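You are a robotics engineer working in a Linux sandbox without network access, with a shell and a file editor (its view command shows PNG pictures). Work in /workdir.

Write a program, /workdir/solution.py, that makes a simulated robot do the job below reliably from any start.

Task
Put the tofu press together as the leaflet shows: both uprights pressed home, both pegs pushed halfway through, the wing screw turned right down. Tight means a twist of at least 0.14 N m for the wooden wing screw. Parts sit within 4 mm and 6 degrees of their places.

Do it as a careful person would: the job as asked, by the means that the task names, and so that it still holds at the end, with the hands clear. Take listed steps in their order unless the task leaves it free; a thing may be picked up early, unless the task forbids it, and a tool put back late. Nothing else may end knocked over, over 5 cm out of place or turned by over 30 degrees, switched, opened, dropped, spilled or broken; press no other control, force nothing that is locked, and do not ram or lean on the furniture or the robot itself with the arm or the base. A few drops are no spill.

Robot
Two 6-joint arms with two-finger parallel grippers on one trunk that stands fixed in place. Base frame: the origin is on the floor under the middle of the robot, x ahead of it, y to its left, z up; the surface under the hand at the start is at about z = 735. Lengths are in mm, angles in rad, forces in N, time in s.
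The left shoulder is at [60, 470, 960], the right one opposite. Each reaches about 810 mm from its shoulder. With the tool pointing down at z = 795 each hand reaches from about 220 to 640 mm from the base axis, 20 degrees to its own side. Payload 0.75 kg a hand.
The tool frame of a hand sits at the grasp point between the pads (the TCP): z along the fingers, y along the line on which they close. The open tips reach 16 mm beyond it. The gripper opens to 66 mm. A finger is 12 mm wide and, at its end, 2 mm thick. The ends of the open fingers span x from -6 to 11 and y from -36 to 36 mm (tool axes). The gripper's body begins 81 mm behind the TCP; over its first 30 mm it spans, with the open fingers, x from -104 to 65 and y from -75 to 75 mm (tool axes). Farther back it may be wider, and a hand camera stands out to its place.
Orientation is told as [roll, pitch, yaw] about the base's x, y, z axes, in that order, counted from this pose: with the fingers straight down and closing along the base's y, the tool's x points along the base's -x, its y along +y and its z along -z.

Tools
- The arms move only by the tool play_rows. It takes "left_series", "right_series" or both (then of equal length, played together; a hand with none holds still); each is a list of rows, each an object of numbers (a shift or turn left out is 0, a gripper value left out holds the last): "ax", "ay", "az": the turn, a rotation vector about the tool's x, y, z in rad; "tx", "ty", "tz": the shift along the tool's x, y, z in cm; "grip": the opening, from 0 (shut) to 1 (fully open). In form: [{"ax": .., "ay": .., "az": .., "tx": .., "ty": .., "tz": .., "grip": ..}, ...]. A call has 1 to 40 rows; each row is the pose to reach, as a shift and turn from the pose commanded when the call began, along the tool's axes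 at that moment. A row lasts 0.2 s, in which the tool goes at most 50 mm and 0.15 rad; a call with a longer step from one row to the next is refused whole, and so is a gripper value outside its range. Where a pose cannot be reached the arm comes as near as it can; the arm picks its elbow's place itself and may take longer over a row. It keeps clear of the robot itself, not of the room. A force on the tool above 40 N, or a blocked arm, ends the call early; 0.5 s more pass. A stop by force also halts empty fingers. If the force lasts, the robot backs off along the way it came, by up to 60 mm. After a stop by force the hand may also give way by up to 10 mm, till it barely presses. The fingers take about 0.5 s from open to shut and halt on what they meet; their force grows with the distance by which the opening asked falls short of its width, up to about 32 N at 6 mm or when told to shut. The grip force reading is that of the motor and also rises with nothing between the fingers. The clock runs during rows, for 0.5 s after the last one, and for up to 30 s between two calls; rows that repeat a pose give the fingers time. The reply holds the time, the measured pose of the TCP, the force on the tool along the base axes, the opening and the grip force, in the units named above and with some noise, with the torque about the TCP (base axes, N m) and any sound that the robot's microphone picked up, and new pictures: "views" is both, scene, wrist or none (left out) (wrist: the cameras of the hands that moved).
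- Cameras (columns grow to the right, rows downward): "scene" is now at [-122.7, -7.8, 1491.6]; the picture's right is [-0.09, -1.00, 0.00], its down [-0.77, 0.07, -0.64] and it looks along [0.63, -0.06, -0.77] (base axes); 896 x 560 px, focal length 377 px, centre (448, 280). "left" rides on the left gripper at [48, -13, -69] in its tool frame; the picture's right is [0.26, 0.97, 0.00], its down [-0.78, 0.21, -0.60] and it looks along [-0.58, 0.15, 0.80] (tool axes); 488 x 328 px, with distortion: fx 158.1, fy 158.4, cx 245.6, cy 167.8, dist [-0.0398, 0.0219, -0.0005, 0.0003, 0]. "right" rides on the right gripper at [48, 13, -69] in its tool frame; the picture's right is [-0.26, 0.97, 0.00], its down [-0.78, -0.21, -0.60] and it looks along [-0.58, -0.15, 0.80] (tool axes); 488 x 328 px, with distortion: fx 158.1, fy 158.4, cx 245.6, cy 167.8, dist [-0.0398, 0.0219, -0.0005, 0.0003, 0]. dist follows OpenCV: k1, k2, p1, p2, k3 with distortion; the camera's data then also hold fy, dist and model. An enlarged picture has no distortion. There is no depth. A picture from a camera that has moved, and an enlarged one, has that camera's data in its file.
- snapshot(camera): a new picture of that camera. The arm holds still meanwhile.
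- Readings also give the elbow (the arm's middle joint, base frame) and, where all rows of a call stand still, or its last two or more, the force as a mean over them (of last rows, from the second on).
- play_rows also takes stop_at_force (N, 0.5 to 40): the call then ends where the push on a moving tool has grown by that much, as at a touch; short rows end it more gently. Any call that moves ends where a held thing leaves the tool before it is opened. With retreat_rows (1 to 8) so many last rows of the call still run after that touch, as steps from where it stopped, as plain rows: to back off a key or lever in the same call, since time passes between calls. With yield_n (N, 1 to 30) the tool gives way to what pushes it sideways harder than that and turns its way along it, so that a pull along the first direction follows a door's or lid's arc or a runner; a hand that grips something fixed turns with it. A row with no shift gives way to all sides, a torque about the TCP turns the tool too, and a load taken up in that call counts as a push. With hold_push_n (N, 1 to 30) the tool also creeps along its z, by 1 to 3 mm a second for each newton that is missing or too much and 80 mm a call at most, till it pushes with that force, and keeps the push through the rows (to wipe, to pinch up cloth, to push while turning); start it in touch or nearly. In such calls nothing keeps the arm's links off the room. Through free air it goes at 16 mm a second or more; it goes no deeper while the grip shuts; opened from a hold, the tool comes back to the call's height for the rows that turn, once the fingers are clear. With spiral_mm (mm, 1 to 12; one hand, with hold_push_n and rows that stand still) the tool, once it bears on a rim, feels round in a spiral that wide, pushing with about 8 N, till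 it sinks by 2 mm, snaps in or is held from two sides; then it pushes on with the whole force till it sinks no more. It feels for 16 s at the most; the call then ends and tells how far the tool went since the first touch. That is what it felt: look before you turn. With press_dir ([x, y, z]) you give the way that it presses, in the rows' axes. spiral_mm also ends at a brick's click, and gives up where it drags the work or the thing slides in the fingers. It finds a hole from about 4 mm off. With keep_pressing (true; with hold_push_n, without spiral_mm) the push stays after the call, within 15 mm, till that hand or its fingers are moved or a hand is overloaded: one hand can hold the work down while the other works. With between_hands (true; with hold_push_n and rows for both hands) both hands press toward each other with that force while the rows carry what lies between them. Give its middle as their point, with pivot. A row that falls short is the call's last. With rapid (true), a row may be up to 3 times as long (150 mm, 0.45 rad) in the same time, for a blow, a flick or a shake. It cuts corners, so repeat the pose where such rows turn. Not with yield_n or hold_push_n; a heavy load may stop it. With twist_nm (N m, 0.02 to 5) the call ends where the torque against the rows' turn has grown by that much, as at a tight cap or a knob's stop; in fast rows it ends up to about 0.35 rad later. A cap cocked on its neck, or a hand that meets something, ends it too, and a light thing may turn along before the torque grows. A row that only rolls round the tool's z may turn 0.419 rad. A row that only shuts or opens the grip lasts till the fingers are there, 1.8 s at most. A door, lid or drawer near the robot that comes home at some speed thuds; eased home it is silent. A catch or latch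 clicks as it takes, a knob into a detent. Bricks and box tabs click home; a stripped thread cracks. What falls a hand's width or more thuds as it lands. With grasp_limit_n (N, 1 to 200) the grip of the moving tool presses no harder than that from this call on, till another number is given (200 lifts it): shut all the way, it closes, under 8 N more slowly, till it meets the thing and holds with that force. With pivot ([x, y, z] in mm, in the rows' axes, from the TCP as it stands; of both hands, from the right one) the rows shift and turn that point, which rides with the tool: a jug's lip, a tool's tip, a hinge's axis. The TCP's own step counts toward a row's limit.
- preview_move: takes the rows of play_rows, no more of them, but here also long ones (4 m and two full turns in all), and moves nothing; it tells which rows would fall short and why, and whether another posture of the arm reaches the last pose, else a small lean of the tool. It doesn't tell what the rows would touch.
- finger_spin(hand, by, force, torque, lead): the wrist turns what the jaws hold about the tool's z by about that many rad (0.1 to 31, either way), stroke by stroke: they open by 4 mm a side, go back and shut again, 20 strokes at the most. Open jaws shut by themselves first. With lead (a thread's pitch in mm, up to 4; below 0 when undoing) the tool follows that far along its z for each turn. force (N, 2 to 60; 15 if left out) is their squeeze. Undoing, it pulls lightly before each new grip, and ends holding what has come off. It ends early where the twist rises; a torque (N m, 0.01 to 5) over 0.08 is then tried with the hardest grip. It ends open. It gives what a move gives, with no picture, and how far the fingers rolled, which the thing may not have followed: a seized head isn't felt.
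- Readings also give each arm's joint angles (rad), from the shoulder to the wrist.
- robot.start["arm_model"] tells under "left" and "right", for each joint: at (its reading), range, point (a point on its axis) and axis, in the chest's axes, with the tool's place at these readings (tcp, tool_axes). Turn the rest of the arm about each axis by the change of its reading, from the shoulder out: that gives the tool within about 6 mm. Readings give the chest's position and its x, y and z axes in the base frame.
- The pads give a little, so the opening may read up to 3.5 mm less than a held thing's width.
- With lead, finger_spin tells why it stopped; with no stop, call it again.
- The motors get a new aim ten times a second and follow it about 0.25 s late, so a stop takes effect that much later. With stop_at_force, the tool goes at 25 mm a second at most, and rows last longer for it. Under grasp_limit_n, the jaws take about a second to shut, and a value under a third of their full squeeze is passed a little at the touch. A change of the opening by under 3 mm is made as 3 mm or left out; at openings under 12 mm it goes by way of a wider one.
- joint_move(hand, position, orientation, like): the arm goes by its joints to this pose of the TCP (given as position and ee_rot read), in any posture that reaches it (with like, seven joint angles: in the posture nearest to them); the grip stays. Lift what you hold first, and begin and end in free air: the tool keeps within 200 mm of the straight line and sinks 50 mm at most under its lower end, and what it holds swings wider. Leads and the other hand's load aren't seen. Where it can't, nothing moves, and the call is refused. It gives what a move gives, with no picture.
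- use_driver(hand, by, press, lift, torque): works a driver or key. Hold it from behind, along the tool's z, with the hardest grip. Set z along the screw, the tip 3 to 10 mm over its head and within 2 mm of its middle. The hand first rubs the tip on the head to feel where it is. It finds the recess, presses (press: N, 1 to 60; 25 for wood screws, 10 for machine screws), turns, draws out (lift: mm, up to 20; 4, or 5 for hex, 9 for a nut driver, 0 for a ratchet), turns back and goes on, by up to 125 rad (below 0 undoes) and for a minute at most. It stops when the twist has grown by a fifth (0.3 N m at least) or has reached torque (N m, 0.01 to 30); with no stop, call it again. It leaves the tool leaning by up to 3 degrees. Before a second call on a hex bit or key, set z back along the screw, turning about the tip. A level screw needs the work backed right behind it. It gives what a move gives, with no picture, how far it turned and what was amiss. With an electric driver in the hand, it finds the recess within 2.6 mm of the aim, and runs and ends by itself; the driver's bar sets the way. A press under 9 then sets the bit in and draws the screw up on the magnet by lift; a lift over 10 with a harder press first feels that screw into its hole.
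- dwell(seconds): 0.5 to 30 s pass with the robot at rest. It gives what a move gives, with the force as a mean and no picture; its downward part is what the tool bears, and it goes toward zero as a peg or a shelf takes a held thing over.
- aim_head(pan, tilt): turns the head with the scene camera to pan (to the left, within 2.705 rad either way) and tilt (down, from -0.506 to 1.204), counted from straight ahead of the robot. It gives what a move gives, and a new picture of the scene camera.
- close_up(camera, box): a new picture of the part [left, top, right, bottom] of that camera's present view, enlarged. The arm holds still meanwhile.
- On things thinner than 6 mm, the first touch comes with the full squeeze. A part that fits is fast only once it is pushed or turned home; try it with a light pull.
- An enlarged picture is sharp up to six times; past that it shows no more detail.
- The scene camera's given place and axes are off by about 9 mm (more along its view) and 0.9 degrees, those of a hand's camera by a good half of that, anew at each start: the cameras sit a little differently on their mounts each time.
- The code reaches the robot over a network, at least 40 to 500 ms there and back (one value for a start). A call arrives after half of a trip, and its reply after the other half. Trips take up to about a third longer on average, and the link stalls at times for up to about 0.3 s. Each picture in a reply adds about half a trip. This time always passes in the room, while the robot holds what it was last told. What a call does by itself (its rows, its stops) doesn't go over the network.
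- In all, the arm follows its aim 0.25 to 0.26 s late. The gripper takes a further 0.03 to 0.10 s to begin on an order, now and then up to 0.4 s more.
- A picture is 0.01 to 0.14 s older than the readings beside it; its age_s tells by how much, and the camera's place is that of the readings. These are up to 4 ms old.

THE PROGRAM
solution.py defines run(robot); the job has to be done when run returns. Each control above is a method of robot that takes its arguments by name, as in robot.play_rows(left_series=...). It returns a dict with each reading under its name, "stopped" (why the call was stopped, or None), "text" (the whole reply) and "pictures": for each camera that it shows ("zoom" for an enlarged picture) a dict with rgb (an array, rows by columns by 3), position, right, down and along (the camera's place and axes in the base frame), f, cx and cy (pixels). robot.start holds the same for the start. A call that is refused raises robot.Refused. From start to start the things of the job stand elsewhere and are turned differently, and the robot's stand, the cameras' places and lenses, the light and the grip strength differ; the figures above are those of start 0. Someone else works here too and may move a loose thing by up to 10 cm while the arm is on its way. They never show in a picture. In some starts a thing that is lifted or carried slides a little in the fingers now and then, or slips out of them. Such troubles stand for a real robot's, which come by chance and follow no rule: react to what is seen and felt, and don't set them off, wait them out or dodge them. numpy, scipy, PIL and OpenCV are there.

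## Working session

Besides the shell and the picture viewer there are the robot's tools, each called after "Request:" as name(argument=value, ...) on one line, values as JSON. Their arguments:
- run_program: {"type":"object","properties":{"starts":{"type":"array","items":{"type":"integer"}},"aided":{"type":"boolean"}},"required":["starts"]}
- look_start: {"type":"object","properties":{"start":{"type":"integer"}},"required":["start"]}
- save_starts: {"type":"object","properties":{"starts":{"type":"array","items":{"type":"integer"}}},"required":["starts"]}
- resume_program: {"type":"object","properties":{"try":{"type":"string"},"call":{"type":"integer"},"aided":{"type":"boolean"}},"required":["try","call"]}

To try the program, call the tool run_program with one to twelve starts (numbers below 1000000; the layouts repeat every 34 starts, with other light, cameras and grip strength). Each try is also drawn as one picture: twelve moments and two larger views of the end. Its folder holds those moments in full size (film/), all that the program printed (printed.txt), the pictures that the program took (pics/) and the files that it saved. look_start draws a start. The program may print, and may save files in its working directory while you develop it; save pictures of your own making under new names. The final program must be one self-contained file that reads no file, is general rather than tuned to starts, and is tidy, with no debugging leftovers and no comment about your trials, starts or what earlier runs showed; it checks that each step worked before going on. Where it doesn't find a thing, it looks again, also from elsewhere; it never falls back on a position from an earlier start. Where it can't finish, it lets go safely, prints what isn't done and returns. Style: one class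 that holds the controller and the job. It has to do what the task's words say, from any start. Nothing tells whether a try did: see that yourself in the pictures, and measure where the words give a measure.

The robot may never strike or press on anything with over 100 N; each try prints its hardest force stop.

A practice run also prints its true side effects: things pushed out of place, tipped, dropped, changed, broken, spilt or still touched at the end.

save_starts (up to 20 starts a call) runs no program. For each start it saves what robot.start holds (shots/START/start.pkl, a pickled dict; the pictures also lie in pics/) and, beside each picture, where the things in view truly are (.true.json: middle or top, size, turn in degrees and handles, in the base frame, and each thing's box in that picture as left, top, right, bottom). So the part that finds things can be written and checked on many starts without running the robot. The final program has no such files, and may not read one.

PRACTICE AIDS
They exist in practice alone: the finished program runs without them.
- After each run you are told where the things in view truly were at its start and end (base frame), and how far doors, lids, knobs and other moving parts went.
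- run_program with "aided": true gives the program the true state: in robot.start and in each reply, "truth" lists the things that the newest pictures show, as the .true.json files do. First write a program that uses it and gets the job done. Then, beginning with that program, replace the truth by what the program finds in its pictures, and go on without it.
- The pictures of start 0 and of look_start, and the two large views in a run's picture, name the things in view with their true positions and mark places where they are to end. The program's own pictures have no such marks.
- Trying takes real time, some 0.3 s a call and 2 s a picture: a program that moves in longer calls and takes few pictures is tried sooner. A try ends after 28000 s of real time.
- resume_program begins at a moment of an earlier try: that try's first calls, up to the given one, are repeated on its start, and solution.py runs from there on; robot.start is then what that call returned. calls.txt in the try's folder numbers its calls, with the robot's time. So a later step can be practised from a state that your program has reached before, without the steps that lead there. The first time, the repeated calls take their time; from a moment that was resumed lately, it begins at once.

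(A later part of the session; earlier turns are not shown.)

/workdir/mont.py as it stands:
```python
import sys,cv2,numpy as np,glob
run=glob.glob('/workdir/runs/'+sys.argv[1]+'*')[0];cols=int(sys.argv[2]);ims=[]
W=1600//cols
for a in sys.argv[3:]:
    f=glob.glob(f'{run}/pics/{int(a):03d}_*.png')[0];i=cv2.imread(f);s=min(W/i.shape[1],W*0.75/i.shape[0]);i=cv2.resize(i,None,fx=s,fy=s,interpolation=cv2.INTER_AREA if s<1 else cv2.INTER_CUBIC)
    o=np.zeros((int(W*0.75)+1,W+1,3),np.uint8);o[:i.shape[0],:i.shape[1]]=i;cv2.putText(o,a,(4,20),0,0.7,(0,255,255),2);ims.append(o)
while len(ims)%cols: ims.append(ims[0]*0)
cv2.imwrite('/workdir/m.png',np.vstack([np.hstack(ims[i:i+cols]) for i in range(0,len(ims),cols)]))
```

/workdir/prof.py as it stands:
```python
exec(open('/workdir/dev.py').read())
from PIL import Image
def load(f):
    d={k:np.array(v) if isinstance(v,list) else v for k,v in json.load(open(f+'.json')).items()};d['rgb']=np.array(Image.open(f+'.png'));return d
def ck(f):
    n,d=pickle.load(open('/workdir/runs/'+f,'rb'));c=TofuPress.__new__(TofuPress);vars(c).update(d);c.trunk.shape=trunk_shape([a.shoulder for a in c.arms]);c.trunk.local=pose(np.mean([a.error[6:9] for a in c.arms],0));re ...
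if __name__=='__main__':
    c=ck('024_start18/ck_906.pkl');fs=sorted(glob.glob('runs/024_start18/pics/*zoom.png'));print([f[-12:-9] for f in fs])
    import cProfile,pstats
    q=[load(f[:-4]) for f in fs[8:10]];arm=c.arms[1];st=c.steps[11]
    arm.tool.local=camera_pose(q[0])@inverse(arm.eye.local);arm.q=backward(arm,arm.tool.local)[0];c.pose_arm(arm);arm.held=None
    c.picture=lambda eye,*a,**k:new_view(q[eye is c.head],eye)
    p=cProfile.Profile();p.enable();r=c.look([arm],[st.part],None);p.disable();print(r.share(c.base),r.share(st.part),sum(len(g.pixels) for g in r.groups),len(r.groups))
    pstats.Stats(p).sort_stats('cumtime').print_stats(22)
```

View /workdir/runs/053_start297/film.png

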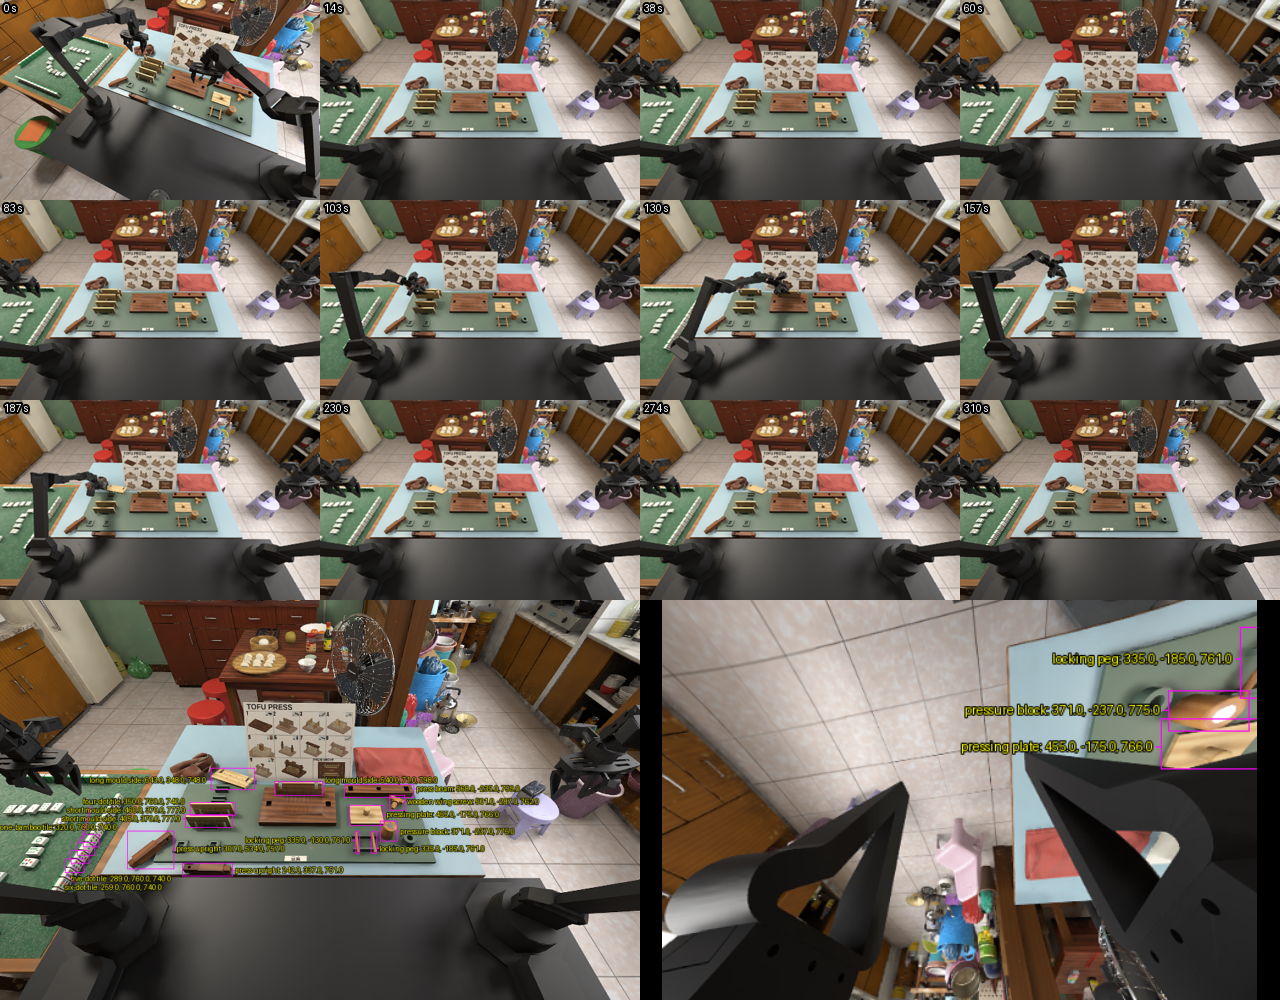

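```bash
cd /workdir; python3 mont.py 053_start297 3 99 100 107 108 115 120 121 124 125 139 141 151 >/dev/null; cat src/f_plan.py; cat src/c_parts.py
```

```text
# ---------------------------------------------------------------- room to move, and ways to hold

def clearance(points, radii, solids, cap=30.0):
    """How far balls at points (any leading axes) stay from the solids, up to cap."""
    flat = np.asarray(points, np.float32).reshape(-1, 3)
    radii = np.broadcast_to(radii, np.shape(points)[:-1]).reshape(-1)
    out = np.full(len(flat), cap, np.float32)
    if not len(flat):
        return out.reshape(np.shape(points)[:-1])
    x, y, z = np.ascontiguousarray(flat.T)
    room = radii + np.float32(cap)
    bounds = np.einsum("nij,nj->ni", np.abs(solids.axes), solids.half)
    low, high = flat.min(0) - room.max(), flat.max(0) + room.max()
    for k in np.nonzero(((solids.centre + bounds > low) & (solids.centre - bounds < high)).all(1))[0]:
        centre, bound = solids.centre[k].astype(np.float32), bounds[k].astype(np.float32)
        near = np.nonzero(np.abs(z - centre[2]) - room < bound[2])[0]
        near = near[np.abs(y[near] - centre[1]) - room[near] < bound[1]]
        near = near[np.abs(x[near] - centre[0]) - room[near] < bound[0]]
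        local = (flat[near] - centre) @ solids.axes[k]
        over = np.abs(local) - solids.half[k]
        if solids.round[k]:
            over[:, 0], over[:, 1] = np.hypot(local[:, 0], local[:, 1]) - solids.half[k, 0], -1e3
        distance = np.linalg.norm(np.maximum(over, 0), axis=1) + np.minimum(over.max(1), 0)
        out[near] = np.minimum(out[near], distance - radii[near])
    return out.reshape(np.shape(points)[:-1])


def carry_all(poses, points):
    return points @ np.swapaxes(poses[..., :3, :3], -1, -2) + poses[..., None, :3, 3]


def hand_room(tools, openings, solids, cap=8.0):
    """The least clearance of the hand at each of these tool poses, with its opening there."""
    shut = hand_shape(0).balls
    spacing = np.outer(np.sign(shut[:, 1]) * (shut[:, 2] > -80), Y) / 2
    balls = shut[:, :3] + np.asarray(openings, float)[..., None, None] * spacing
    return clearance(carry_all(tools, balls), shut[:, 3], solids, cap).min(-1)


def backed(tools, distance):
    """Tool poses drawn back along their own fingers."""
    return tools @ pose(-distance * Z)


def manner(angle=0.0, short=0.0, play=np.inf, slack=0.0, cost=0.0):
    """A way to take a grasp: with the hand leaning along the line on which it closes, so many mm short,
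    opened by no more than play beyond the width, and with some slack in its clearance."""
    lean = pose(PAD - short * Z, turn(angle * X)) @ pose(-PAD)
    return Record(angle=abs(angle), lean=lean, play=play, slack=slack, cost=cost)


MANNERS = [manner(), manner(12 * DEG, 4, cost=4), manner(-12 * DEG, 4, cost=4),
           manner(play=8, cost=4), manner(short=4.5, play=8, slack=1.2, cost=6),
           manner(21 * DEG, 4, cost=9), manner(-21 * DEG, 4, cost=9),
           manner(33 * DEG, 4, 8, 1.2, cost=22), manner(-33 * DEG, 4, 8, 1.2, cost=22)]


def opening_for(kind, way):
    """How far the fingers open to take each of a kind's grasps in this manner."""
    return np.minimum(np.minimum(kind.openings, kind.widths + way.play) + 30 * way.angle, FULL_OPENING)


def round_pinches(levels, width, cost):
    return [((0, 0, z), turn(a * Z) @ X, width, cost(z)) for z in levels for a in np.arange(12) * np.pi / 12]


def new_kind(name, shape, pinches, rests, twins=2, pale=False):
    """A kind of part. A pinch is the middle between the pads, the line on which they close, the
    width and a cost; a rest is a turn in which it may lie; twins counts its like turns about z."""
    tools, widths, plays, costs = [], [], [], []
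    for point, axis, width, cost, *play in pinches:
        start = Z if abs(axis[2]) < 0.5 else X
        for y in (np.array(axis), -np.array(axis)):
            for z in turn(np.arange(36)[:, None] * np.pi / 18 * y) @ start:
                axes = np.c_[np.cross(y, z), y, z]
                tools.append(pose(point - axes @ PAD, axes))
                widths.append(width)
                plays.append(min(play[0] if play else 16.0, FULL_OPENING - width))
                costs.append(cost)
    tools, widths, plays, costs = (np.array(v, float) for v in (tools, widths, plays, costs))
    solids = solids_of([frame(pose(), shape=shape)])
    way_in = np.stack([backed(tools, d) for d in (0, 12, 25)], 1)
    keep = ((hand_room(way_in, (widths + plays)[:, None], solids).min(1) > 0.4)
            & (hand_room(tools, widths + 1.5, solids) > -0.2))
    return Record(name=name, shape=shape, pale=pale, rests=rests,
                  grasps=tools[keep], widths=widths[keep], openings=(widths + plays)[keep], costs=costs[keep],
                  twins=np.array([pose(axes=turn(2 * np.pi * k / twins * Z)) for k in range(twins)]))


def tilted(rolls, tilts):
    """Rests of a part that is first rolled about its z and then tipped over, in degrees."""
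    return [turn(t * DEG * Y) @ turn(r * DEG * Z) for r in rolls for t in tilts]


def peg_kind():
    """Grasps in which the hand's camera sees the peg's free end endways on cost more."""
    pinches = round_pinches([-34, -30, -9, 9, 30, 34], 8, lambda z: 0.6 * (abs(z) > 32))
    peg = new_kind("peg", peg_shape(), pinches, tilted([0], [90]), 24)
    pads, eyes = carry_all(peg.grasps, np.array([PAD, HAND_CAMERA])).transpose(1, 0, 2)
    sights = unit(eyes + 40 * np.sign(pads[:, 2:]) * Z)
    peg.costs += 10 * np.maximum(0.55 - np.linalg.norm(sights[:, :2], axis=1), 0)
    return peg


def kinds_of_part():
    long_pinches = [((0, y, z), X, 10, abs(y) / 60 + (z < 20)) for y in (-48, -25, 0, 25, 48) for z in (21, -21)]
    long_pinches += [((0, 76 * k, z), X, 10, 1.8) for k in (-1, 1) for z in (20, -14)]
    long_pinches += [((x, 77.7 * k, 27), Y, 14.6, 5.0, 4.0) for k in (-1, 1) for x in (-4, 4)]
    short_pinches = [((0, y, z), X, 10, abs(y) / 50 + (z > 0)) for y in (-32, -16, 0, 16, 32) for z in (-18, 18)]
    short_pinches += [((0, y, -23), X, 10, 0.7 + abs(y) / 50) for y in (-58, -28, -14, 0, 14, 28, 58)]
    short_pinches += [((x, 62.8 * k, 22), Y, 14.3, 6.0, 4.0) for k in (-1, 1) for x in (-4, 4)]
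    plate_pinches = round_pinches([9, 13], 21.6, lambda z: (z - 9) / 5)
    plate_pinches += [((x, y, -14), Z, 9.7, 3) for x, y in ((32, 0), (-32, 0), (0, 47), (0, -47))]
    upright_pinches = [((0, 0, z), axis, width, abs(z + 5) / 50) for z in (-38, -22, -6, 10)
                       for axis, width in ((X, 32), (Y, 26))]
    upright_pinches += [((0, 0, z), axis, width, z / 60) for z in (38, 60) for axis, width in ((X, 24), (Y, 18))]
    beam_pinches = [((0, y, 2 * (axis is X)), axis, width, abs(y) / 30) for y in (-75, -50, -25, 0, 25, 50, 75)
                    for axis, width in ((X, 44), (Z, 24))]
    screw_pinches = [((0, y, 27), X, 14, abs(y) / 20) for y in (-15, 0, 15)] + [((0, 0, 27), Y, 54, 1.5)]
    screw_pinches += round_pinches([1.8], 28, lambda z: 1.0) + round_pinches([-12], 18.2, lambda z: 0.5)
    side_rests = tilted([0], [0, 50, 73, 90, 107, 130, 180])
    return Record(
        long=new_kind("long side", side_shape(85, 66, NOTCH_Y, 3, (-45, -15, 15, 45), (9, -13)),
                      long_pinches, side_rests, pale=True),
        short=new_kind("short side", side_shape(70, 60, GROOVE_X, -1, (-30, -10, 10, 30), (-6, 16)),
                       short_pinches, side_rests, pale=True),
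        plate=new_kind("plate", plate_shape(), plate_pinches,
                       tilted([0], [0, 138]) + tilted([90], [149]), pale=True),
        block=new_kind("block", block_shape(), round_pinches([-14, 0, 15], 44, lambda z: abs(z) / 40),
                       tilted([0], [0, 90, 180]), 24),
        upright=new_kind("upright", upright_shape(), upright_pinches,
                         tilted([90], [0, 78, 90, 102]) + tilted([0], [78, 90, 102])),
        beam=new_kind("beam", beam_shape(), beam_pinches, tilted([0], [0, 90])),
        peg=peg_kind(),
        screw=new_kind("wing screw", screw_shape(), screw_pinches,
                       tilted([0], [88, 103]) + tilted([-25, 25], [115]) + tilted([-60, 60, 90], [125])
                       + tilted([0], [180]), 24))


# ---------------------------------------------------------------- the kit
# Kit axes: the origin is the middle of the base's top, x away from the robot, y along the base.

SURFACE, BOARD_TOP, TABLE_TOP = 735.0, -24.0, -36.0
GROOVE_X, NOTCH_Y, POST_Y = 50.3, 65.0, 108.0
STRIPS = np.arange(-594, 600, 12)
SIDE_AXES = np.array([Y, Z, X]).T


def board_shape():
    """The board with its racks, sockets and rails."""
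    s = new_shape()
    add_box(s, (-220, -450, TABLE_TOP), (120, 450, BOARD_TOP), 0.5, ends=(0, 0.25), solid=False)
    add_solid(s, (-220, -450, TABLE_TOP), (120, 450, BOARD_TOP))
    for y in (375, 270):
        add_box(s, (-191.8, y - 19.8, BOARD_TOP), (-148.2, y + 19.8, -12), 0, ends=(0, 0.3), weight=0.5)
        add_slot(s, (-170, y, -12), (12.8, 9.8))
    for x in (-180, -130):
        add_box(s, (x - 4, -270, BOARD_TOP), (x + 4, -185, -9), 0, ends=(0, 1), weight=0.5)
    for x in (-85, -30, 30, 85):
        for near in (x - 13.5, x + 5.5):
            add_solid(s, (near, 275, BOARD_TOP), (near + 8, 325, -6))
    add_rod(s, 20, BOARD_TOP, 0, ends=(0, 1), centre=(-145, -375), weight=0.3)
    add_circle(s, (-145, -375, 0), Z, 9.8, hole=True, weight=0.5)
    return finished(s)


def table_shape(fronts):
    """The table with the leaflet, and with room for what else lies beside the board or, in each
    strip, from so far behind it."""
    s = new_shape()
    add_solid(s, (-600, -900, TABLE_TOP - 40), (600, 900, TABLE_TOP))
    add_solid(s, (165, -240, TABLE_TOP), (330, 240, 240))
    add_solid(s, (-600, 560, TABLE_TOP), (500, 900, 10))
    for ys, xs in zip(STRIPS.reshape(-1, 5), fronts.reshape(-1, 5)):
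        add_solid(s, (max(xs.min() + 10, 140), ys[0] - 6, TABLE_TOP), (500, ys[-1] + 6, 10))
    return finished(s)


def base_shape():
    s = new_shape()
    add_box(s, (-85, -135, BOARD_TOP), (85, 135, 0), 3, ends=(0.2, 1))
    for k in (-1, 1):
        add_slot(s, (GROOVE_X * k, 0, 0), (5.3, 85.6), weight=0.5)
        add_slot(s, (0, POST_Y * k, 0), (12.3, 9.3), weight=2)
    return finished(s)


def side_shape(half, height, notch, floor, holes, rows):
    """A mould side: thickness along x, length along y, its notches open toward +z."""
    s = new_shape()
    low, high = -height / 2, height / 2
    cuts = [notch + 5.4, notch - 5.4, -notch + 5.4, -notch - 5.4]
    outline = [(-half, low), (half, low), (half, high)]
    for a, b in (cuts[:2], cuts[2:]):
        outline += [(a, high), (a, floor), (b, floor), (b, high)]
    add_prism(s, outline + [(-half, high)], -5, 5, 0.0, SIDE_AXES)
    add_solid(s, (-5, -half, low), (5, half, floor))
    for a, b in ((cuts[0], half), (cuts[2], cuts[1]), (-half, cuts[3])):
        add_solid(s, (-5, a, low), (5, b, high))
    for y in holes:
        for z in rows:
            for k in (-1, 1):
                add_circle(s, (5 * k, y, z), k * X, 2, hole=True, weight=0.4)
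    return finished(s)


def plate_shape():
    s = new_shape()
    add_box(s, (-43, -58, -19), (43, 58, -9.3), 0.9, ends=(0.5, 1))
    add_rod(s, 10.8, -9.3, 19, 1.0, ends=(0, 0.5), weight=0.6)
    return finished(s)


def block_shape():
    s = new_shape()
    add_rod(s, 22, -28, 28, 2.5, ends=(0, 1))
    add_circle(s, (0, 0, -28), -Z, 22, 1.5)
    add_circle(s, (0, 0, 28), Z, 11.1, hole=True)
    add_circle(s, (0, 0, -28), -Z, 12.7, hole=True)
    return finished(s)


def upright_shape():
    s = new_shape()
    add_box(s, (-16, -13, -53), (16, 13, 23), 2.0)
    add_box(s, (-12, -9, -71), (12, 9, -53), 1.75, ends=(1, 0))
    add_box(s, (-12, -9, 23), (12, 9, 71), 2.0, ends=(0, 1))
    for k in (-1, 1):
        add_circle(s, (12 * k, 0, 52), k * X, 4.5, hole=True, weight=1.5)
    return finished(s)


def beam_shape():
    s = new_shape()
    add_box(s, (-22, -130, -12), (22, 130, 12), 2.25)
    for k in (-1, 1):
        add_circle(s, (0, 0, 12 * k), k * Z, 9.5, hole=True)
        for y in (-POST_Y, POST_Y):
            add_slot(s, (0, y, 12 * k), (12.6, 9.7), k)
    return finished(s)


def peg_shape():
    s = new_shape()
    add_rod(s, 4.3, -35, 35, ends=(0, 0))
    add_rod(s, 2.8, -40, 40, ends=(0, 0), weight=0)
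    for k in (-1, 1):
        add_circle(s, (0, 0, 40 * k), k * Z, 2.8, weight=2)
    return finished(s)


def screw_shape():
    s = new_shape()
    add_box(s, (-7, -27, 13.8), (7, 27, 35.5), 4.5)
    add_rod(s, 8, 5.5, 13.8, ends=(0, 0), weight=0.5)
    add_rod(s, 14, -2, 5.5, 0.7)
    for level in (-3.7, -8.7, -13.7, -18.7):
        add_circle(s, (0, 0, level), -Z, 9.2, weight=0.5)
    add_solid(s, (-8.2, -8.2, -20), (8.2, 8.2, -2), round_=True)
    add_rod(s, 7, -32.5, -20, ends=(0, 0))
    add_rod(s, 5, -35.5, -32.5, ends=(0, 0), weight=0)
    add_circle(s, (0, 0, -35.5), -Z, 5, weight=1.5)
    return finished(s)


# ---------------------------------------------------------------- the robot's own shapes

FULL_OPENING, RELEASE = 66.0, 7.0
TRUNK_FRONT, TRUNK_BOTTOM = 174.0, 775.0
PAD = np.array([3.5, 0.0, 8.0])
HAND_CAMERA = np.array([48.0, 0.0, -69.0])


def finger_section(z, opening):
    """A finger's extent at z in tool axes: lowest and highest x, inner and outer y."""
    back = 16 - z
    return (-1.3 - 0.346 * back, 8.3 + 0.21 * back, opening / 2 + 0.06 + 0.092 * back,
            opening / 2 + min(2.7 + 0.406 * back, 28))


@lru_cache(maxsize=None)
def hand_shape(opening):
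    """The gripper in tool axes. Its edges are the fingers' outline as the hand's camera sees it;
    its balls (middle and radius) enclose it, with more room the farther they are from the tips."""
    s, balls = new_shape(), []
    for k in (-1, 1):
        levels = (16, 11, 5, -2, -10, -22, -36, -56)
        for top, bottom in zip(levels, levels[1:]):
            low, high, _, outer = finger_section(0.3 * top + 0.7 * bottom, opening)
            inner = finger_section(top, opening)[2]
            add_solid(s, (low, min(k * inner, k * outer), bottom), (high, max(k * inner, k * outer), top))
        middle = k * (opening / 2 + 18)
        add_solid(s, (-26, middle - 10, -77), (24, middle + 10, -56))
        for i, j, first, second in ((0, 2, -X, -k * Y), (1, 3, X, k * Y)):
            ends = [finger_section(z, opening) for z in (16, -22)]
            add_edge(s, *[(e[i], k * e[j], z) for e, z in zip(ends, (16, -22))], first, second, step=2)
        low, high, inner, _ = finger_section(16, opening)
        add_edge(s, (low, k * inner, 16), (high, k * inner, 16), -k * Y, Z, step=1.2)
        for z in (14.4, 12, 9, 5.5, 1.5, -3.5, -10, -17, -25, -35, -47, -64):
            low, high, inner, outer = finger_section(max(z, -56), opening)
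            radius = (outer - inner) / 2
            balls += [(x, k * (inner + outer) / 2, z, radius * (1.1 if z > 0 else 1.25))
                      for x in np.linspace(low + 0.8 * radius, high - 0.8 * radius, 3 if z > -30 else 2)]
    add_solid(s, (-23, -76, -103), (23, 76, -77))
    add_solid(s, (-42, -26, -200), (24, 26, -103))
    add_solid(s, (-118, -24, -145), (-42, 24, -98))
    add_solid(s, (20, -32, -104), (65, 32, -79))
    balls += [(x, y, -90, 21) for x in (-11, 11) for y in np.linspace(-64, 64, 6)]
    balls += [(-8, 0, z, 42) for z in (-130, -165, -200)] + [(x, 0, -121, 36) for x in (-60, -96)]
    balls += [(50, y, -91, 24) for y in (-16, 16)]
    s.balls = np.array(balls)
    return finished(s)


def link_shape(radius, span):
    s = new_shape()
    add_solid(s, (-radius, -radius, -radius), (radius, radius, span + 0.5 * radius), round_=True)
    return finished(s)


def trunk_shape(shoulders):
    """The slab that overhangs the table's edge, and the arms' mounts on it."""
    s = new_shape()
    add_solid(s, (-400, -700, TRUNK_BOTTOM), (TRUNK_FRONT, 700, 835))
    for x, y, z in shoulders:
        add_solid(s, (x - 100, y - 100, 835), (x + 100, y + 100, z - 25), round_=True)
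    return finished(s)
```

View /workdir/m.png

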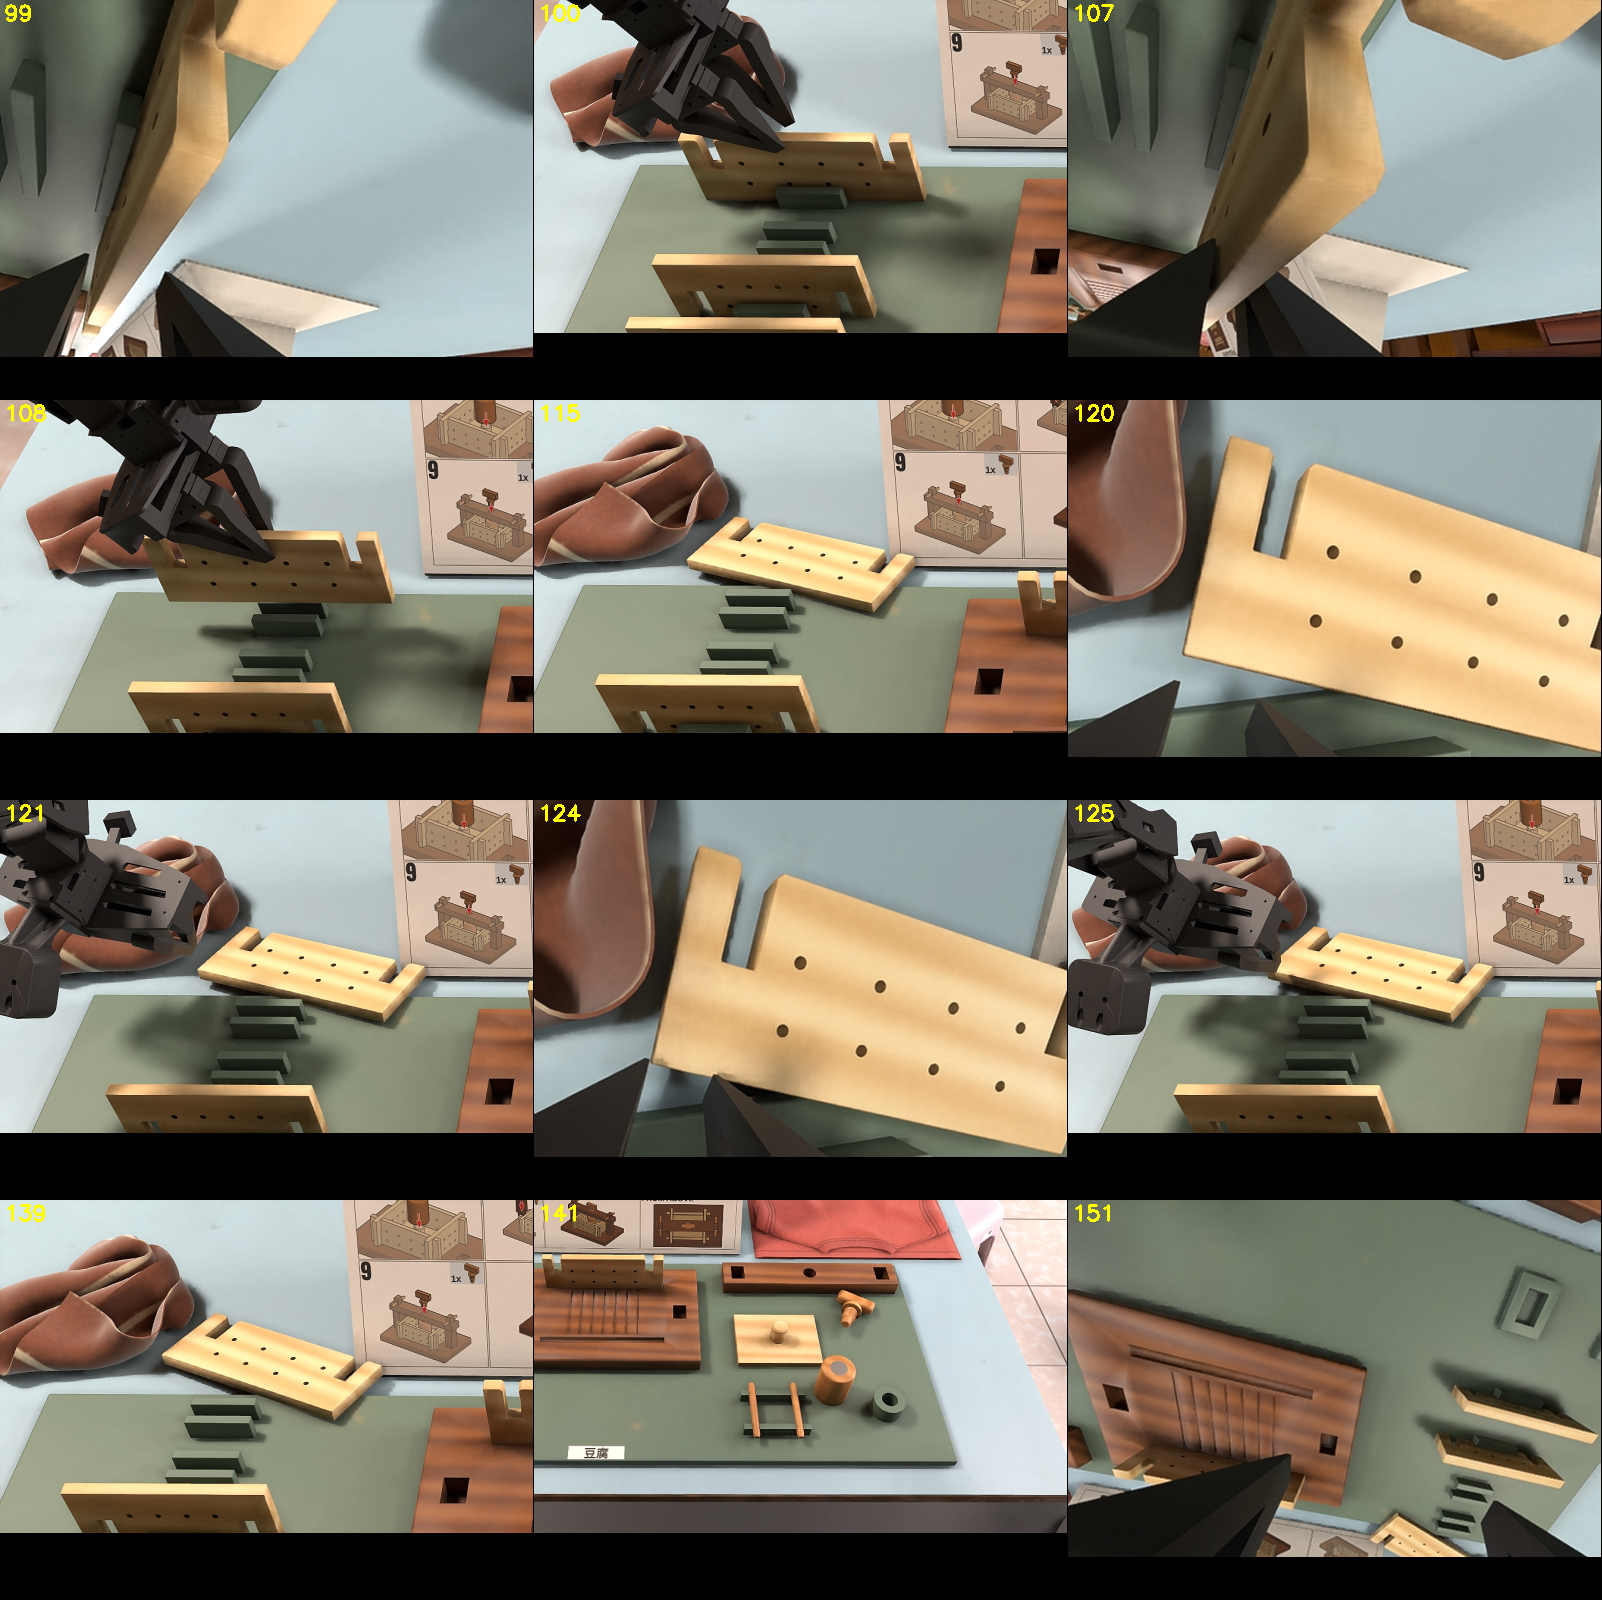

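```bash
cd /workdir; cat offfind.py | head -70; sed -n 1,60p rp.py; cat x10.py; ls runs/053_start297/pics | head -30; cat runs/053_start294/printed.txt
```

```text
exec(open('/workdir/prof.py').read().split('if __name__')[0])
exec(open('/workdir/offplan.py').read().split('def setup')[0].split('\n',1)[1])
class Mock:
    def __init__(s,n):
        s.start=pickle.load(open(f'/workdir/shots/{n%34}/start.pkl','rb'));d=glob.glob(f'/workdir/runs/*_start{n}/pics')[0]
        s.p=load(sorted(glob.glob(d+'/*scene.png'))[-1][:-4]);s.start['pictures']['scene']=s.p;s.big=cv2.resize(s.p['rgb'],None,fx=4,fy=4,interpolation=cv2.INTER_CUBIC)
        for f in sorted(glob.glob(d+'/*zoom.png')):
            z=load(f[:-4]);x,y=round(s.p['cx']*4-z['cx']),round(s.p['cy']*4-z['cy']);s.big[y:y+560,x:x+896]=z['rgb']
    def aim_head(s,**k): return {**s.start,'pictures':{'scene':s.p}}
    def close_up(s,camera,box):
        k=896/(box[2]-box[0]);M=np.array([[4/k,0,box[0]*4+2/k-.5],[0,4/k,box[1]*4+2/k-.5]])
        rgb=cv2.warpAffine(s.big,M,(896,560),flags=cv2.INTER_CUBIC|cv2.WARP_INVERSE_MAP)
        return {'pictures':{'zoom':{**s.p,'rgb':rgb,'f':s.p['f']*k,'cx':(s.p['cx']-box[0])*k,'cy':(s.p['cy']-box[1])*k}}}
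def test(n,show=False):
    c=TofuPress(Mock(n));c.take=lambda r:r
    for a in c.arms: a.q=backward(a,c.rest_pose(a))[0];c.pose_arm(a)
    t0=time.time();c.lay_out_steps();views=c.find_kit(0,.85);c.find_parts(views);th=truth(n%34)
    b=[t for t in th if t['name']=='long mould side'];B=np.array([max(t['centre'][0] for t in b)-85,b[0]['centre'][1]-300,771]);o=f'{n} '+str(np.round(c.head.local[:3,:3].T@(c.head.local-camera_pose(c.robot.p))[:3,3]))+f'{fit(views,[c.base]+c.parts[:6],c.blockers(),[],(1.5,)).share(c.base,*c.parts[:6]):.2f}'
    for p in c.parts[6:]:
        ts=[t for t in th if p.name.split()[-1] in t['name']];k=carry(inverse(c.base.local),p.local[:3,3])+B
        if not ts: o+=f' | {p.name} ?';continue
        t=min(ts,key=lambda t:length(k-t['centre']));d=k-t['centre']
        o+=f" | {p.name[-5:]} {p.merit:.2f} {d[0]:.0f},{d[1]:.0f},{d[2]:.0f} t{np.arccos(p.local[2,2])/DEG:.0f}/{t['tilt']:.0f}"+('!!' if length(d)>4 else '')
    print(o,len(c.parts),f'{time.time()-t0:.0f}s',flush=True)
    if show: tile([draw(c.picture(c.head,c.outline(p),25),[p],c.blockers(),.55) for p in c.parts[6:]],3,f'/tmp/f{n}.png')
    return c
if __name__=='__main__':
    for n in map(int,sys.argv[1:]): test(n,True)
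exec(open('/workdir/prof.py').read().split("if __name__")[0])
def pics(run):
    L=[l.split() for l in open(f'/workdir/runs/{run}/calls.txt') if l[0].isdigit()];ns=[int(l[0]) for l in L if l[-1]=='close_up']
    fs=sorted(glob.glob(f'/workdir/runs/{run}/pics/*zoom.png'),key=lambda f:int(f.split('/')[-1].split('_')[0]))
    print(len(ns),len(fs));return dict(zip(ns,[f[:-4] for f in fs]))
def at(c,log,n):
    for m,side,q0,t,q,*_ in log:
        if m<=n: a=c.arms[side=='right'];a.q=q
    for a in c.arms: c.pose_arm(a)
def feedpics(c,P,ns):
    it=iter(ns);c.picture=lambda eye,*a,**k:new_view(load(P[next(it)]),eye)
import glob
class D2(Dev):
    def feed(s,arm,part,step,last,aside):
        if s.inject and step.kind is s.kinds.short and last<30 and not getattr(step,'injected',0):
            step.injected=1;w=world(part);k=1 if step.home[1,3]>0 else -1
            part.local=inverse(arm.tool.local)@nudge(w,np.array([s.inject*k,0,0,0,4*DEG*k,0]));print('  INJECT',s.inject*k,4*k)
            s.line_up(arm,part,step,36,aside,3)
        r=super().feed(arm,part,step,last,aside)
        if step.kind is s.kinds.short: s.save('fed')
        return r
    def look_at(s,arms,part,step):
        r=super().look_at(arms,part,step)
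        if step.kind is s.kinds.short:
            m=s.misfit(part,step);print(f'    out {m.out:.1f} lag {m.lag:.1f} aside {m.aside:.1f} askew {m.askew/DEG:.1f} leans',*[f'{np.arcsin(world(a.part)[:3,2]@s.base.local[:3,0])/DEG:.1f}' for a,_ in step.mates])
        return r
    def ease_out(s,arm,step):
        print('  EASE',s.robot.n);return super().ease_out(arm,step)
def run(robot):
    c=begin(robot,'049_start285/ck_126.pkl');c.__class__=D2;c.robot.n=241;c.until='left short side';c.ntr=5;c.inject=0
    c.take(robot.start)
    for a in c.arms: a.aim=a.q;c.sync(a,c.rest_pose(a))
    c.review_base(c.survey())
    views=[c.picture(c.head,c.outline(c.base))]
    st=c.steps[2];st.begun=True
    p=min([p for p in c.parts if p.kind is st.kind],key=lambda p:p.local[0,3]);p.parent=c.base;p.local=nudge(st.home,np.array([-9,0,15,0,-17*DEG,0]))
    near=c.steps[1].part;c.best_match(views,near,[near.local,nudge(near.local,np.array([-7,0,0,0,-13*DEG,0]))],c.wandering(near,3,6));c.rep(c.steps[1])
    c.best_match(views,p,[p.local],np.linalg.inv(spread(1.5,1.5)));attach(p,None)
    c.show('state',views);c.troubled=True
    c.run()
000_left.json
000_left.png
000_right.json
000_right.png
000_scene.json
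000_scene.png
004_scene.json
004_scene.png
005_zoom.json
005_zoom.png
006_zoom.json
006_zoom.png
007_zoom.json
007_zoom.png
008_zoom.json
008_zoom.png
010_zoom.json
010_zoom.png
011_zoom.json
011_zoom.png
013_zoom.json
013_zoom.png
015_zoom.json
015_zoom.png
016_zoom.json
016_zoom.png
019_zoom.json
019_zoom.png
021_zoom.json
021_zoom.png
wing screw: the wing screw is not where it should be
wing screw: the wing screw is not where it was
wing screw: the wing screw is not where it was
wing screw: the wing screw is not where it was
wing screw: the wing screw is not where it was
wing screw: the wing screw is not where it was
wing screw: the wing screw is not where it was
wing screw: the wing screw is not where it was
wing screw: the wing screw is not where it was
wing screw: the wing screw is not where it was
the wing screw could not be fitted
Not done: wing screw
```

```bash
cd /workdir; cat harness.py; cat src/g_find.py; sed -n 1,75p src/h_arm.py
```

```text
import pickle,os,time,sys,traceback
np.set_printoptions(precision=1,suppress=True,linewidth=200)
_d=open('/workdir/dev.py').read();exec(_d[_d.index('def draw'):])
U=np.array([1,1,1,57.3,57.3,57.3])
class Counted:
    def __init__(s,r,n=0): s.r=r;s.n=n;s.start=r.start;s.Refused=r.Refused;s.t=0
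    def __getattr__(s,k):
        f=getattr(s.r,k)
        def g(**a):
            o=f(**a);s.n+=1;s.t=o.get('time_s',s.t);s.last=o
            if o.get('stopped'): print('   STOPPED',s.n,k,o['stopped'])
            return o
        return g
sz=lambda g:f'{length(g[:3]):.1f}/{length(g[3:])/DEG:.1f}'
class Dev(TofuPress):
    def look(s,arms,parts,points,**k):
        nodes=[a.tool for a in arms]+[p for p in parts if not any(a.held is p for a in arms)]+[a.held for a in arms if a.held];b0=s.base.local.copy();before=[n.local.copy() for n in nodes]
        r=super().look(arms,parts,points,**k)
        th=[s.base,s.board]+[p for p in s.parts if p.step or any(p is n for n in nodes)]
        os.makedirs('looks',exist_ok=True)
        tile([draw(v,th,s.blockers(),560/v.size[1]) for v in r.views],len(r.views),f'looks/{s.robot.n:04d}.jpg')
        print(f'  look {s.robot.n} all {r.share(*th):.2f} base {r.share(s.base):.2f} {sz(gap(b0,s.base.local))}',*[f"| {n.name or 'tool'} {sz(gap(b,n.local))}"+(f' {r.share(n):.2f}' if n.name else '') for n,b in zip(nodes,before)])
        return r
    def follow(s,arm,postures,*a,**k):
        q0=arm.q.copy();b=arm.bias.copy();r=super().follow(arm,postures,*a,**k)
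        s.log.append((s.robot.n,arm.side,q0,np.array(postures)[-1],arm.q.copy(),arm.aim.copy(),b,a,k,arm.force));return r
    def take(s,reply):
        r=super().take(reply)
        for l in reply.get('text','').split('\n'):
            if l.startswith('heard'): print('   SOUND',getattr(s.robot,'n',0),l)
        return r
    def slide(s,arm,target,pace=8.0,free=True):
        super().slide(arm,target,pace,free)
        if getattr(s,'cur',None) and arm.held and hasattr(arm.held,'home') and not free:
            m=s.misfit(arm.held,s.cur);s.trace.append(f'{m.out:.1f}/{m.aside:.1f}')
    def settle(s,arm,target,tolerance=1.0,points=(PAD,),*a,**k):
        n=s.robot.n;ok=super().settle(arm,target,tolerance,points,*a,**k)
        if not ok or s.robot.n-n>2: print(f'  settle {s.robot.n} x{s.robot.n-n} {ok} tol {tolerance} miss {np.linalg.norm(s.misplaced(arm,target,points),axis=1).max():.1f}')
        return ok
    def feed(s,arm,part,step,*a,**k):
        s.cur=step;m=s.misfit(part,step);s.trace=[f'{m.out:.1f}/{m.aside:.1f}']
        try: return super().feed(arm,part,step,*a,**k)
        finally: s.cur=None;print('  feed',s.robot.n,*s.trace,'F',arm.force)
    def plan_pick(s,part,step):
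        t=time.time();o=super().plan_pick(part,step);k=part.kind;g=k.grasps[o.index]
        if not getattr(s,'quiet',0): print(f'  plan {part.name} {o.arm.side} cost {o.cost:.1f} way {o.way.cost} direct {o.direct} w{k.widths[o.index]} pad {carry(g,PAD)} tilt {np.arccos(-(world(part)@g)[2,2])/DEG:.0f} ({time.time()-t:.1f}s)')
        return o
    def plan_meeting(s,giver,part,step):
        t=time.time();o=super().plan_meeting(giver,part,step)
        if o is None: print('  no meeting');return o
        k=part.kind;g=k.grasps[o.index]
        print(f'  meet cost {o.cost:.1f} w{k.widths[o.index]} pad {carry(g,PAD)} at {o.place[:3,3]} ({time.time()-t:.1f}s)');return o
    def close_on(s,arm,part,*a,**k):
        super().close_on(arm,part,*a,**k);print(f"  grasp {s.robot.n} {arm.side} w{part.width} gap {arm.opening} F{s.robot.last[arm.side+'_grasp_force']} tilt {np.arccos(-arm.tool.local[2,2])/DEG:.0f}")
    def let_go(s,arm,*a):
        p=arm.held
        if p.step and p.parent is arm.tool: s.rep(p.step,'held')
        super().let_go(arm,*a)
    def stroke(s,arm,step,angle):
        r=super().stroke(arm,step,angle)
        print(f'  stroke {s.robot.n} {angle/DEG:.0f} halted {r} out {s.misfit(step.part,step).out:.1f} head {heading(world(step.part))/DEG:.0f} base {heading(s.base.local)/DEG:.1f} Tz {arm.torque[2]:.2f} gap {arm.opening}');return r
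    def find(s,kind,views):
        p=super().find(kind,views);print('  find',s.robot.n,kind.name,*((p.local[:3,3],p.local[:3,2],f'{p.merit:.2f}') if p else ['NONE']));return p
    def forget(s,p): print('  forget',p.name);super().forget(p)
    def best_match(s,views,node,*a):
        r=super().best_match(views,node,*a);print(f'  best_match {s.robot.n} {node.name or "base"} {r:.2f}');return r
    def take_wing(s,step):
        p=super().take_wing(step)
        if p.ahead: print(f'  ahead {p.ahead/DEG:.0f}')
        return p
    def tamp(s,step): s.rep(step,'TAMP');return super().tamp(step)
    def push_through(s,step): s.rep(step,'PUSH');return super().push_through(step)
    def lay_aside(s,*a): print('  LAY ASIDE',s.robot.n);s.quiet=True;super().lay_aside(*a);s.quiet=False
    def recover(s,step,th):
        s.ntr=getattr(s,'ntr',0)+1;s.save('trouble')
        if s.ntr>9 or time.time()-T0>6000: print('CAP');raise SystemExit
        super().recover(step,th);s.show(f'looks/rec{s.robot.n}',s.survey()) if 0 else None
    def review(s,views,step):
        super().review(views,step);s.show(f'looks/{s.robot.n:04d}',views)
    def prepare(s):
        if not s.steps:
            super().prepare();print('  base',s.base.local[:3,3],*[a.error[:6]/DEG for a in s.arms]);s.save('prepared')
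    def carry_out(s,step):
        if step.done and not s.steps[-1].done: return
        print('##',step.name)
        if getattr(s,'troubled',False):
            s.troubled=False
            try: TofuPress.recover(s,step,False)
            except Trouble as t: print(t)
        super().carry_out(step);s.rep(step,'DONE');s.save()
        if step.name==getattr(s,'until',None): raise SystemExit
    def put(s,arm,step): s.save('fetched');super().put(arm,step)
    def wind_down(s,step): s.save('wind');super().wind_down(step)
    def run(s):
        try: super().run()
        except SystemExit: pass
        finally:
            for st in s.steps:
                if st.part: s.rep(st,'END')
            if s.base: print('base',s.base.local[:3,3],f'{heading(s.base.local)/DEG:.1f} t={s.robot.t} calls {s.robot.n} real={time.time()-T0:.0f}')
    def rep(s,step,tag=''):
        m=s.misfit(step.part,step);print(f' {tag} {step.name}: out {m.out:.1f} lag {m.lag:.1f} aside {m.aside:.1f} askew {m.askew/DEG:.1f}')
    def save(s,name=''):
        d={k:v for k,v in vars(s).items() if k!='robot'}
        pickle.dump((s.robot.n,d),open(f'ck_{s.robot.n}.pkl','wb'));print(f'== ck {s.robot.n} {name} t={s.robot.t} real={time.time()-T0:.0f}');sys.stdout.flush()
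    def show(s,name,views,things=None):
        tile([draw(v,things or [s.base,s.board]+s.parts,s.blockers()) for v in views],2,name+'.jpg')
def begin(robot,ck=None):
    global T0;T0=time.time()
    if ck is None:
        c=Dev(Counted(robot));c.log=[];return c
    n,d=pickle.load(open('/workdir/runs/'+ck,'rb'));c=Dev.__new__(Dev);c.failures=[];c.tight=False;vars(c).update(d);c.robot=Counted(robot,n)
    fresh=kinds_of_part();c.until=None
    for k,v in vars(c.kinds).items(): vars(v).update(vars(getattr(fresh,k)))
    for p in c.parts: p.shape=p.kind.shape;p.widest=getattr(p,'widest',66);p.merit=getattr(p,'merit',1)
    c.base.shape=base_shape();c.board.shape=board_shape();c.trunk.shape=trunk_shape([a.shoulder for a in c.arms]);c.trunk.local=pose(np.mean([a.error[6:9] for a in c.arms],0))
    if not hasattr(c.table,'fronts'): c.table.fronts=np.full(100,130)
    old=c.steps;c.steps=[];c.lay_out_steps()
    for a,b in zip(old,c.steps):
        b.part=a.part;b.begun=getattr(a,'begun',False);b.done=getattr(a,'done',bool(a.part) and a is not old[-1])
        if a.part: a.part.step=b;a.part.home=pose(b.home[:3,3],a.part.home[:3,:3])
    return c


# ---------------------------------------------------------------- finding loose things

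def silhouette(view, nodes, grow=0):
    mask = np.zeros(view.rgb.shape[:2], np.uint8)
    for node in nodes:
        for hull in node.shape.hulls:
            pixels, depth = project(view, carry(world(node), hull))
            if depth.min() > 20:
                outline = cv2.convexHull(np.round(pixels * 8).astype(np.int32))
                cv2.fillConvexPoly(mask, outline, 1, shift=3)
    if grow:
        mask = cv2.dilate(mask, np.ones((2 * grow + 1,) * 2, np.uint8))
    return mask > 0


def sweep(view, shape, turns, places, wood, known):
    """Scores a shape in each turn at each place: edges under its outline, wood inside it and none
    just outside. Where known things are seen, nothing counts either way."""
    eye, middle = world(view.eye)[:3, 3], places.mean(0)
    pixel = length(eye - middle) / view.f
    sign = np.where(known, 0, 2 * wood - 1).astype(np.float32)
    scores = np.zeros((len(turns), len(places)))
    for k, axes in enumerate(turns):
        node = frame(pose(middle, axes), shape=shape)
        e = visible_edges(Record(**{**vars(view), "size": view.size + 4000, "centre": view.centre + 2000}),
                          node, solids_of([node]))
        chosen = np.nonzero(e.weight >= 0.3 * np.median(e.weight))[0]
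        chosen = chosen[::1 + len(chosen) // 70]
        pixels = project(view, places[:, None] + e.local[chosen] @ axes.T)[0]
        normal, rim = e.normal[chosen], e.rim[chosen]
        step = normal[rim] * max(3.0 / pixel, 2.0)
        inside, outside = sample(sign, pixels[:, rim] - step), sample(sign, pixels[:, rim] + step)
        body = shape.skin[::1 + len(shape.skin) // 30] * 0.85
        filling = sample(sign, project(view, places[:, None] + body @ axes.T)[0])
        scores[k] = (edge_score(view, 3, pixels, normal).mean(1) + 0.4 * (inside - outside).mean(1)
                     + 0.6 * filling.mean(1))
    return scores


def overlap(view, node, wood, known):
    """How well a thing's silhouette and the wood around it agree, from 0 to 1."""
    own = silhouette(view, [node])
    around = silhouette(view, [node], max(3, int(0.16 * np.sqrt(own.sum())))) & ~known
    is_wood = wood > 0.5
    agreed = (own & around & is_wood).sum()
    return agreed / max((around & (own | is_wood)).sum(), 0.45 * own.sum(), 1)


class Trouble(Exception):
    """A step did not work out; the job may try it again."""


class TofuPress:
    """Finds the parts, plans how to hold and pass them, and builds the press step by step."""

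    def __init__(self, robot):
        self.robot = robot
        self.kinds = kinds_of_part()
        self.arms = [self.new_arm(side, robot.start) for side in ("left", "right")]
        self.trunk = frame(pose(), shape=trunk_shape([arm.shoulder for arm in self.arms]))
        self.lenses = {name: Record(f=p["f"], centre=np.array([p["cx"], p["cy"]]),
                                    size=np.array(np.shape(p["rgb"])[1::-1]))
                       for name, p in robot.start["pictures"].items()}
        self.head = self.base = self.board = self.table = None
        self.parts, self.steps, self.sounds, self.failures = [], [], [], []
        self.tight = False
        self.take(robot.start)

    # ------------------------------------------------------------ where the arms truly are
    # An arm's error is 6 joint offsets, a shift of its shoulder and a 6-fold local remainder.

    LOCAL_DOUBT = np.diag(np.r_[[0.9] * 3, [0.25 * DEG] * 3] ** 2)

    def new_arm(self, side, start):
        arm = arm_geometry(start["arm_model"][side], start["chest position"])
        arm.side, arm.held, arm.opening = side, None, FULL_OPENING
        arm.q = arm.aim = np.delete(start[side + "_joint angles"], 2)
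        arm.bias = np.zeros((2, 6))
        arm.error = np.zeros(15)
        arm.doubt = np.diag(np.r_[np.array([1.2, 1.2, 1.2, 2.2, 2.2, 2.2]) * DEG, 9, 9, 4, np.zeros(6)] ** 2)
        arm.doubt[9:, 9:] = self.LOCAL_DOUBT
        arm.tool = frame(pose(), shape=hand_shape(FULL_OPENING))
        arm.eye = frame(inverse(read_pose(start, side)) @ camera_pose(start["pictures"][side]), arm.tool, name=side)
        arm.links = [frame(pose(), shape=link_shape(48, length(arm.upper))),
                     frame(pose(), shape=link_shape(40, arm.fore))]
        return arm

    def other(self, arm):
        return self.arms[arm is self.arms[0]]

    def take(self, reply):
        """Brings both arms up to date with the readings of a reply."""
        for arm in self.arms:
            counted = np.delete(reply[arm.side + "_joint angles"], 2)
            weights = np.r_[[1 / 0.1] * 3, [1 / 0.0005] * 3]
            miss = gap(forward(arm, counted)[0], read_pose(reply, arm.side))
            rows = np.vstack([jacobian(arm, counted) * weights[:, None], np.eye(6) / 0.003])
            q = counted + np.linalg.lstsq(rows, np.r_[miss * weights, np.zeros(6)], rcond=None)[0]
            fading = np.r_[np.ones(9), np.ones(6) * np.exp(-length(q - arm.q) / 0.5)]
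            arm.error, arm.doubt = arm.error * fading, arm.doubt * np.outer(fading, fading)
            arm.doubt[9:, 9:] += (1 - fading[-1] ** 2) * self.LOCAL_DOUBT
            arm.q, arm.opening = q, float(reply[arm.side + "_finger_gap"])
            arm.force = np.array(reply[arm.side + "_wrist_force"], float)
            arm.torque = np.array(reply[arm.side + "_wrist_torque"], float)
            self.pose_arm(arm)
        self.sounds += [line for line in reply["text"].splitlines() if line.startswith("heard")]
        return reply

    def pose_arm(self, arm):
        self.trunk.local = pose(np.mean([each.error[6:9] for each in self.arms], axis=0))
        arm.tool.local = self.true_pose(arm, arm.q)
        arm.tool.shape = hand_shape(round(max(arm.opening, 0.0)))
        _, spins, points = forward(arm, arm.q + arm.error[:6])
        for link, a, b in zip(arm.links, (1, 2), (2, 3)):
            along = unit(points[b] - points[a])
            link.local = pose(points[a] + arm.error[6:9], np.c_[np.cross(spins[1], along), spins[1], along])

    def true_pose(self, arm, q):
        return nudge(shifted(forward(arm, q + arm.error[:6])[0], arm.error[6:9]), arm.error[9:])

    def posture(self, arm, tool, near=None):
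```

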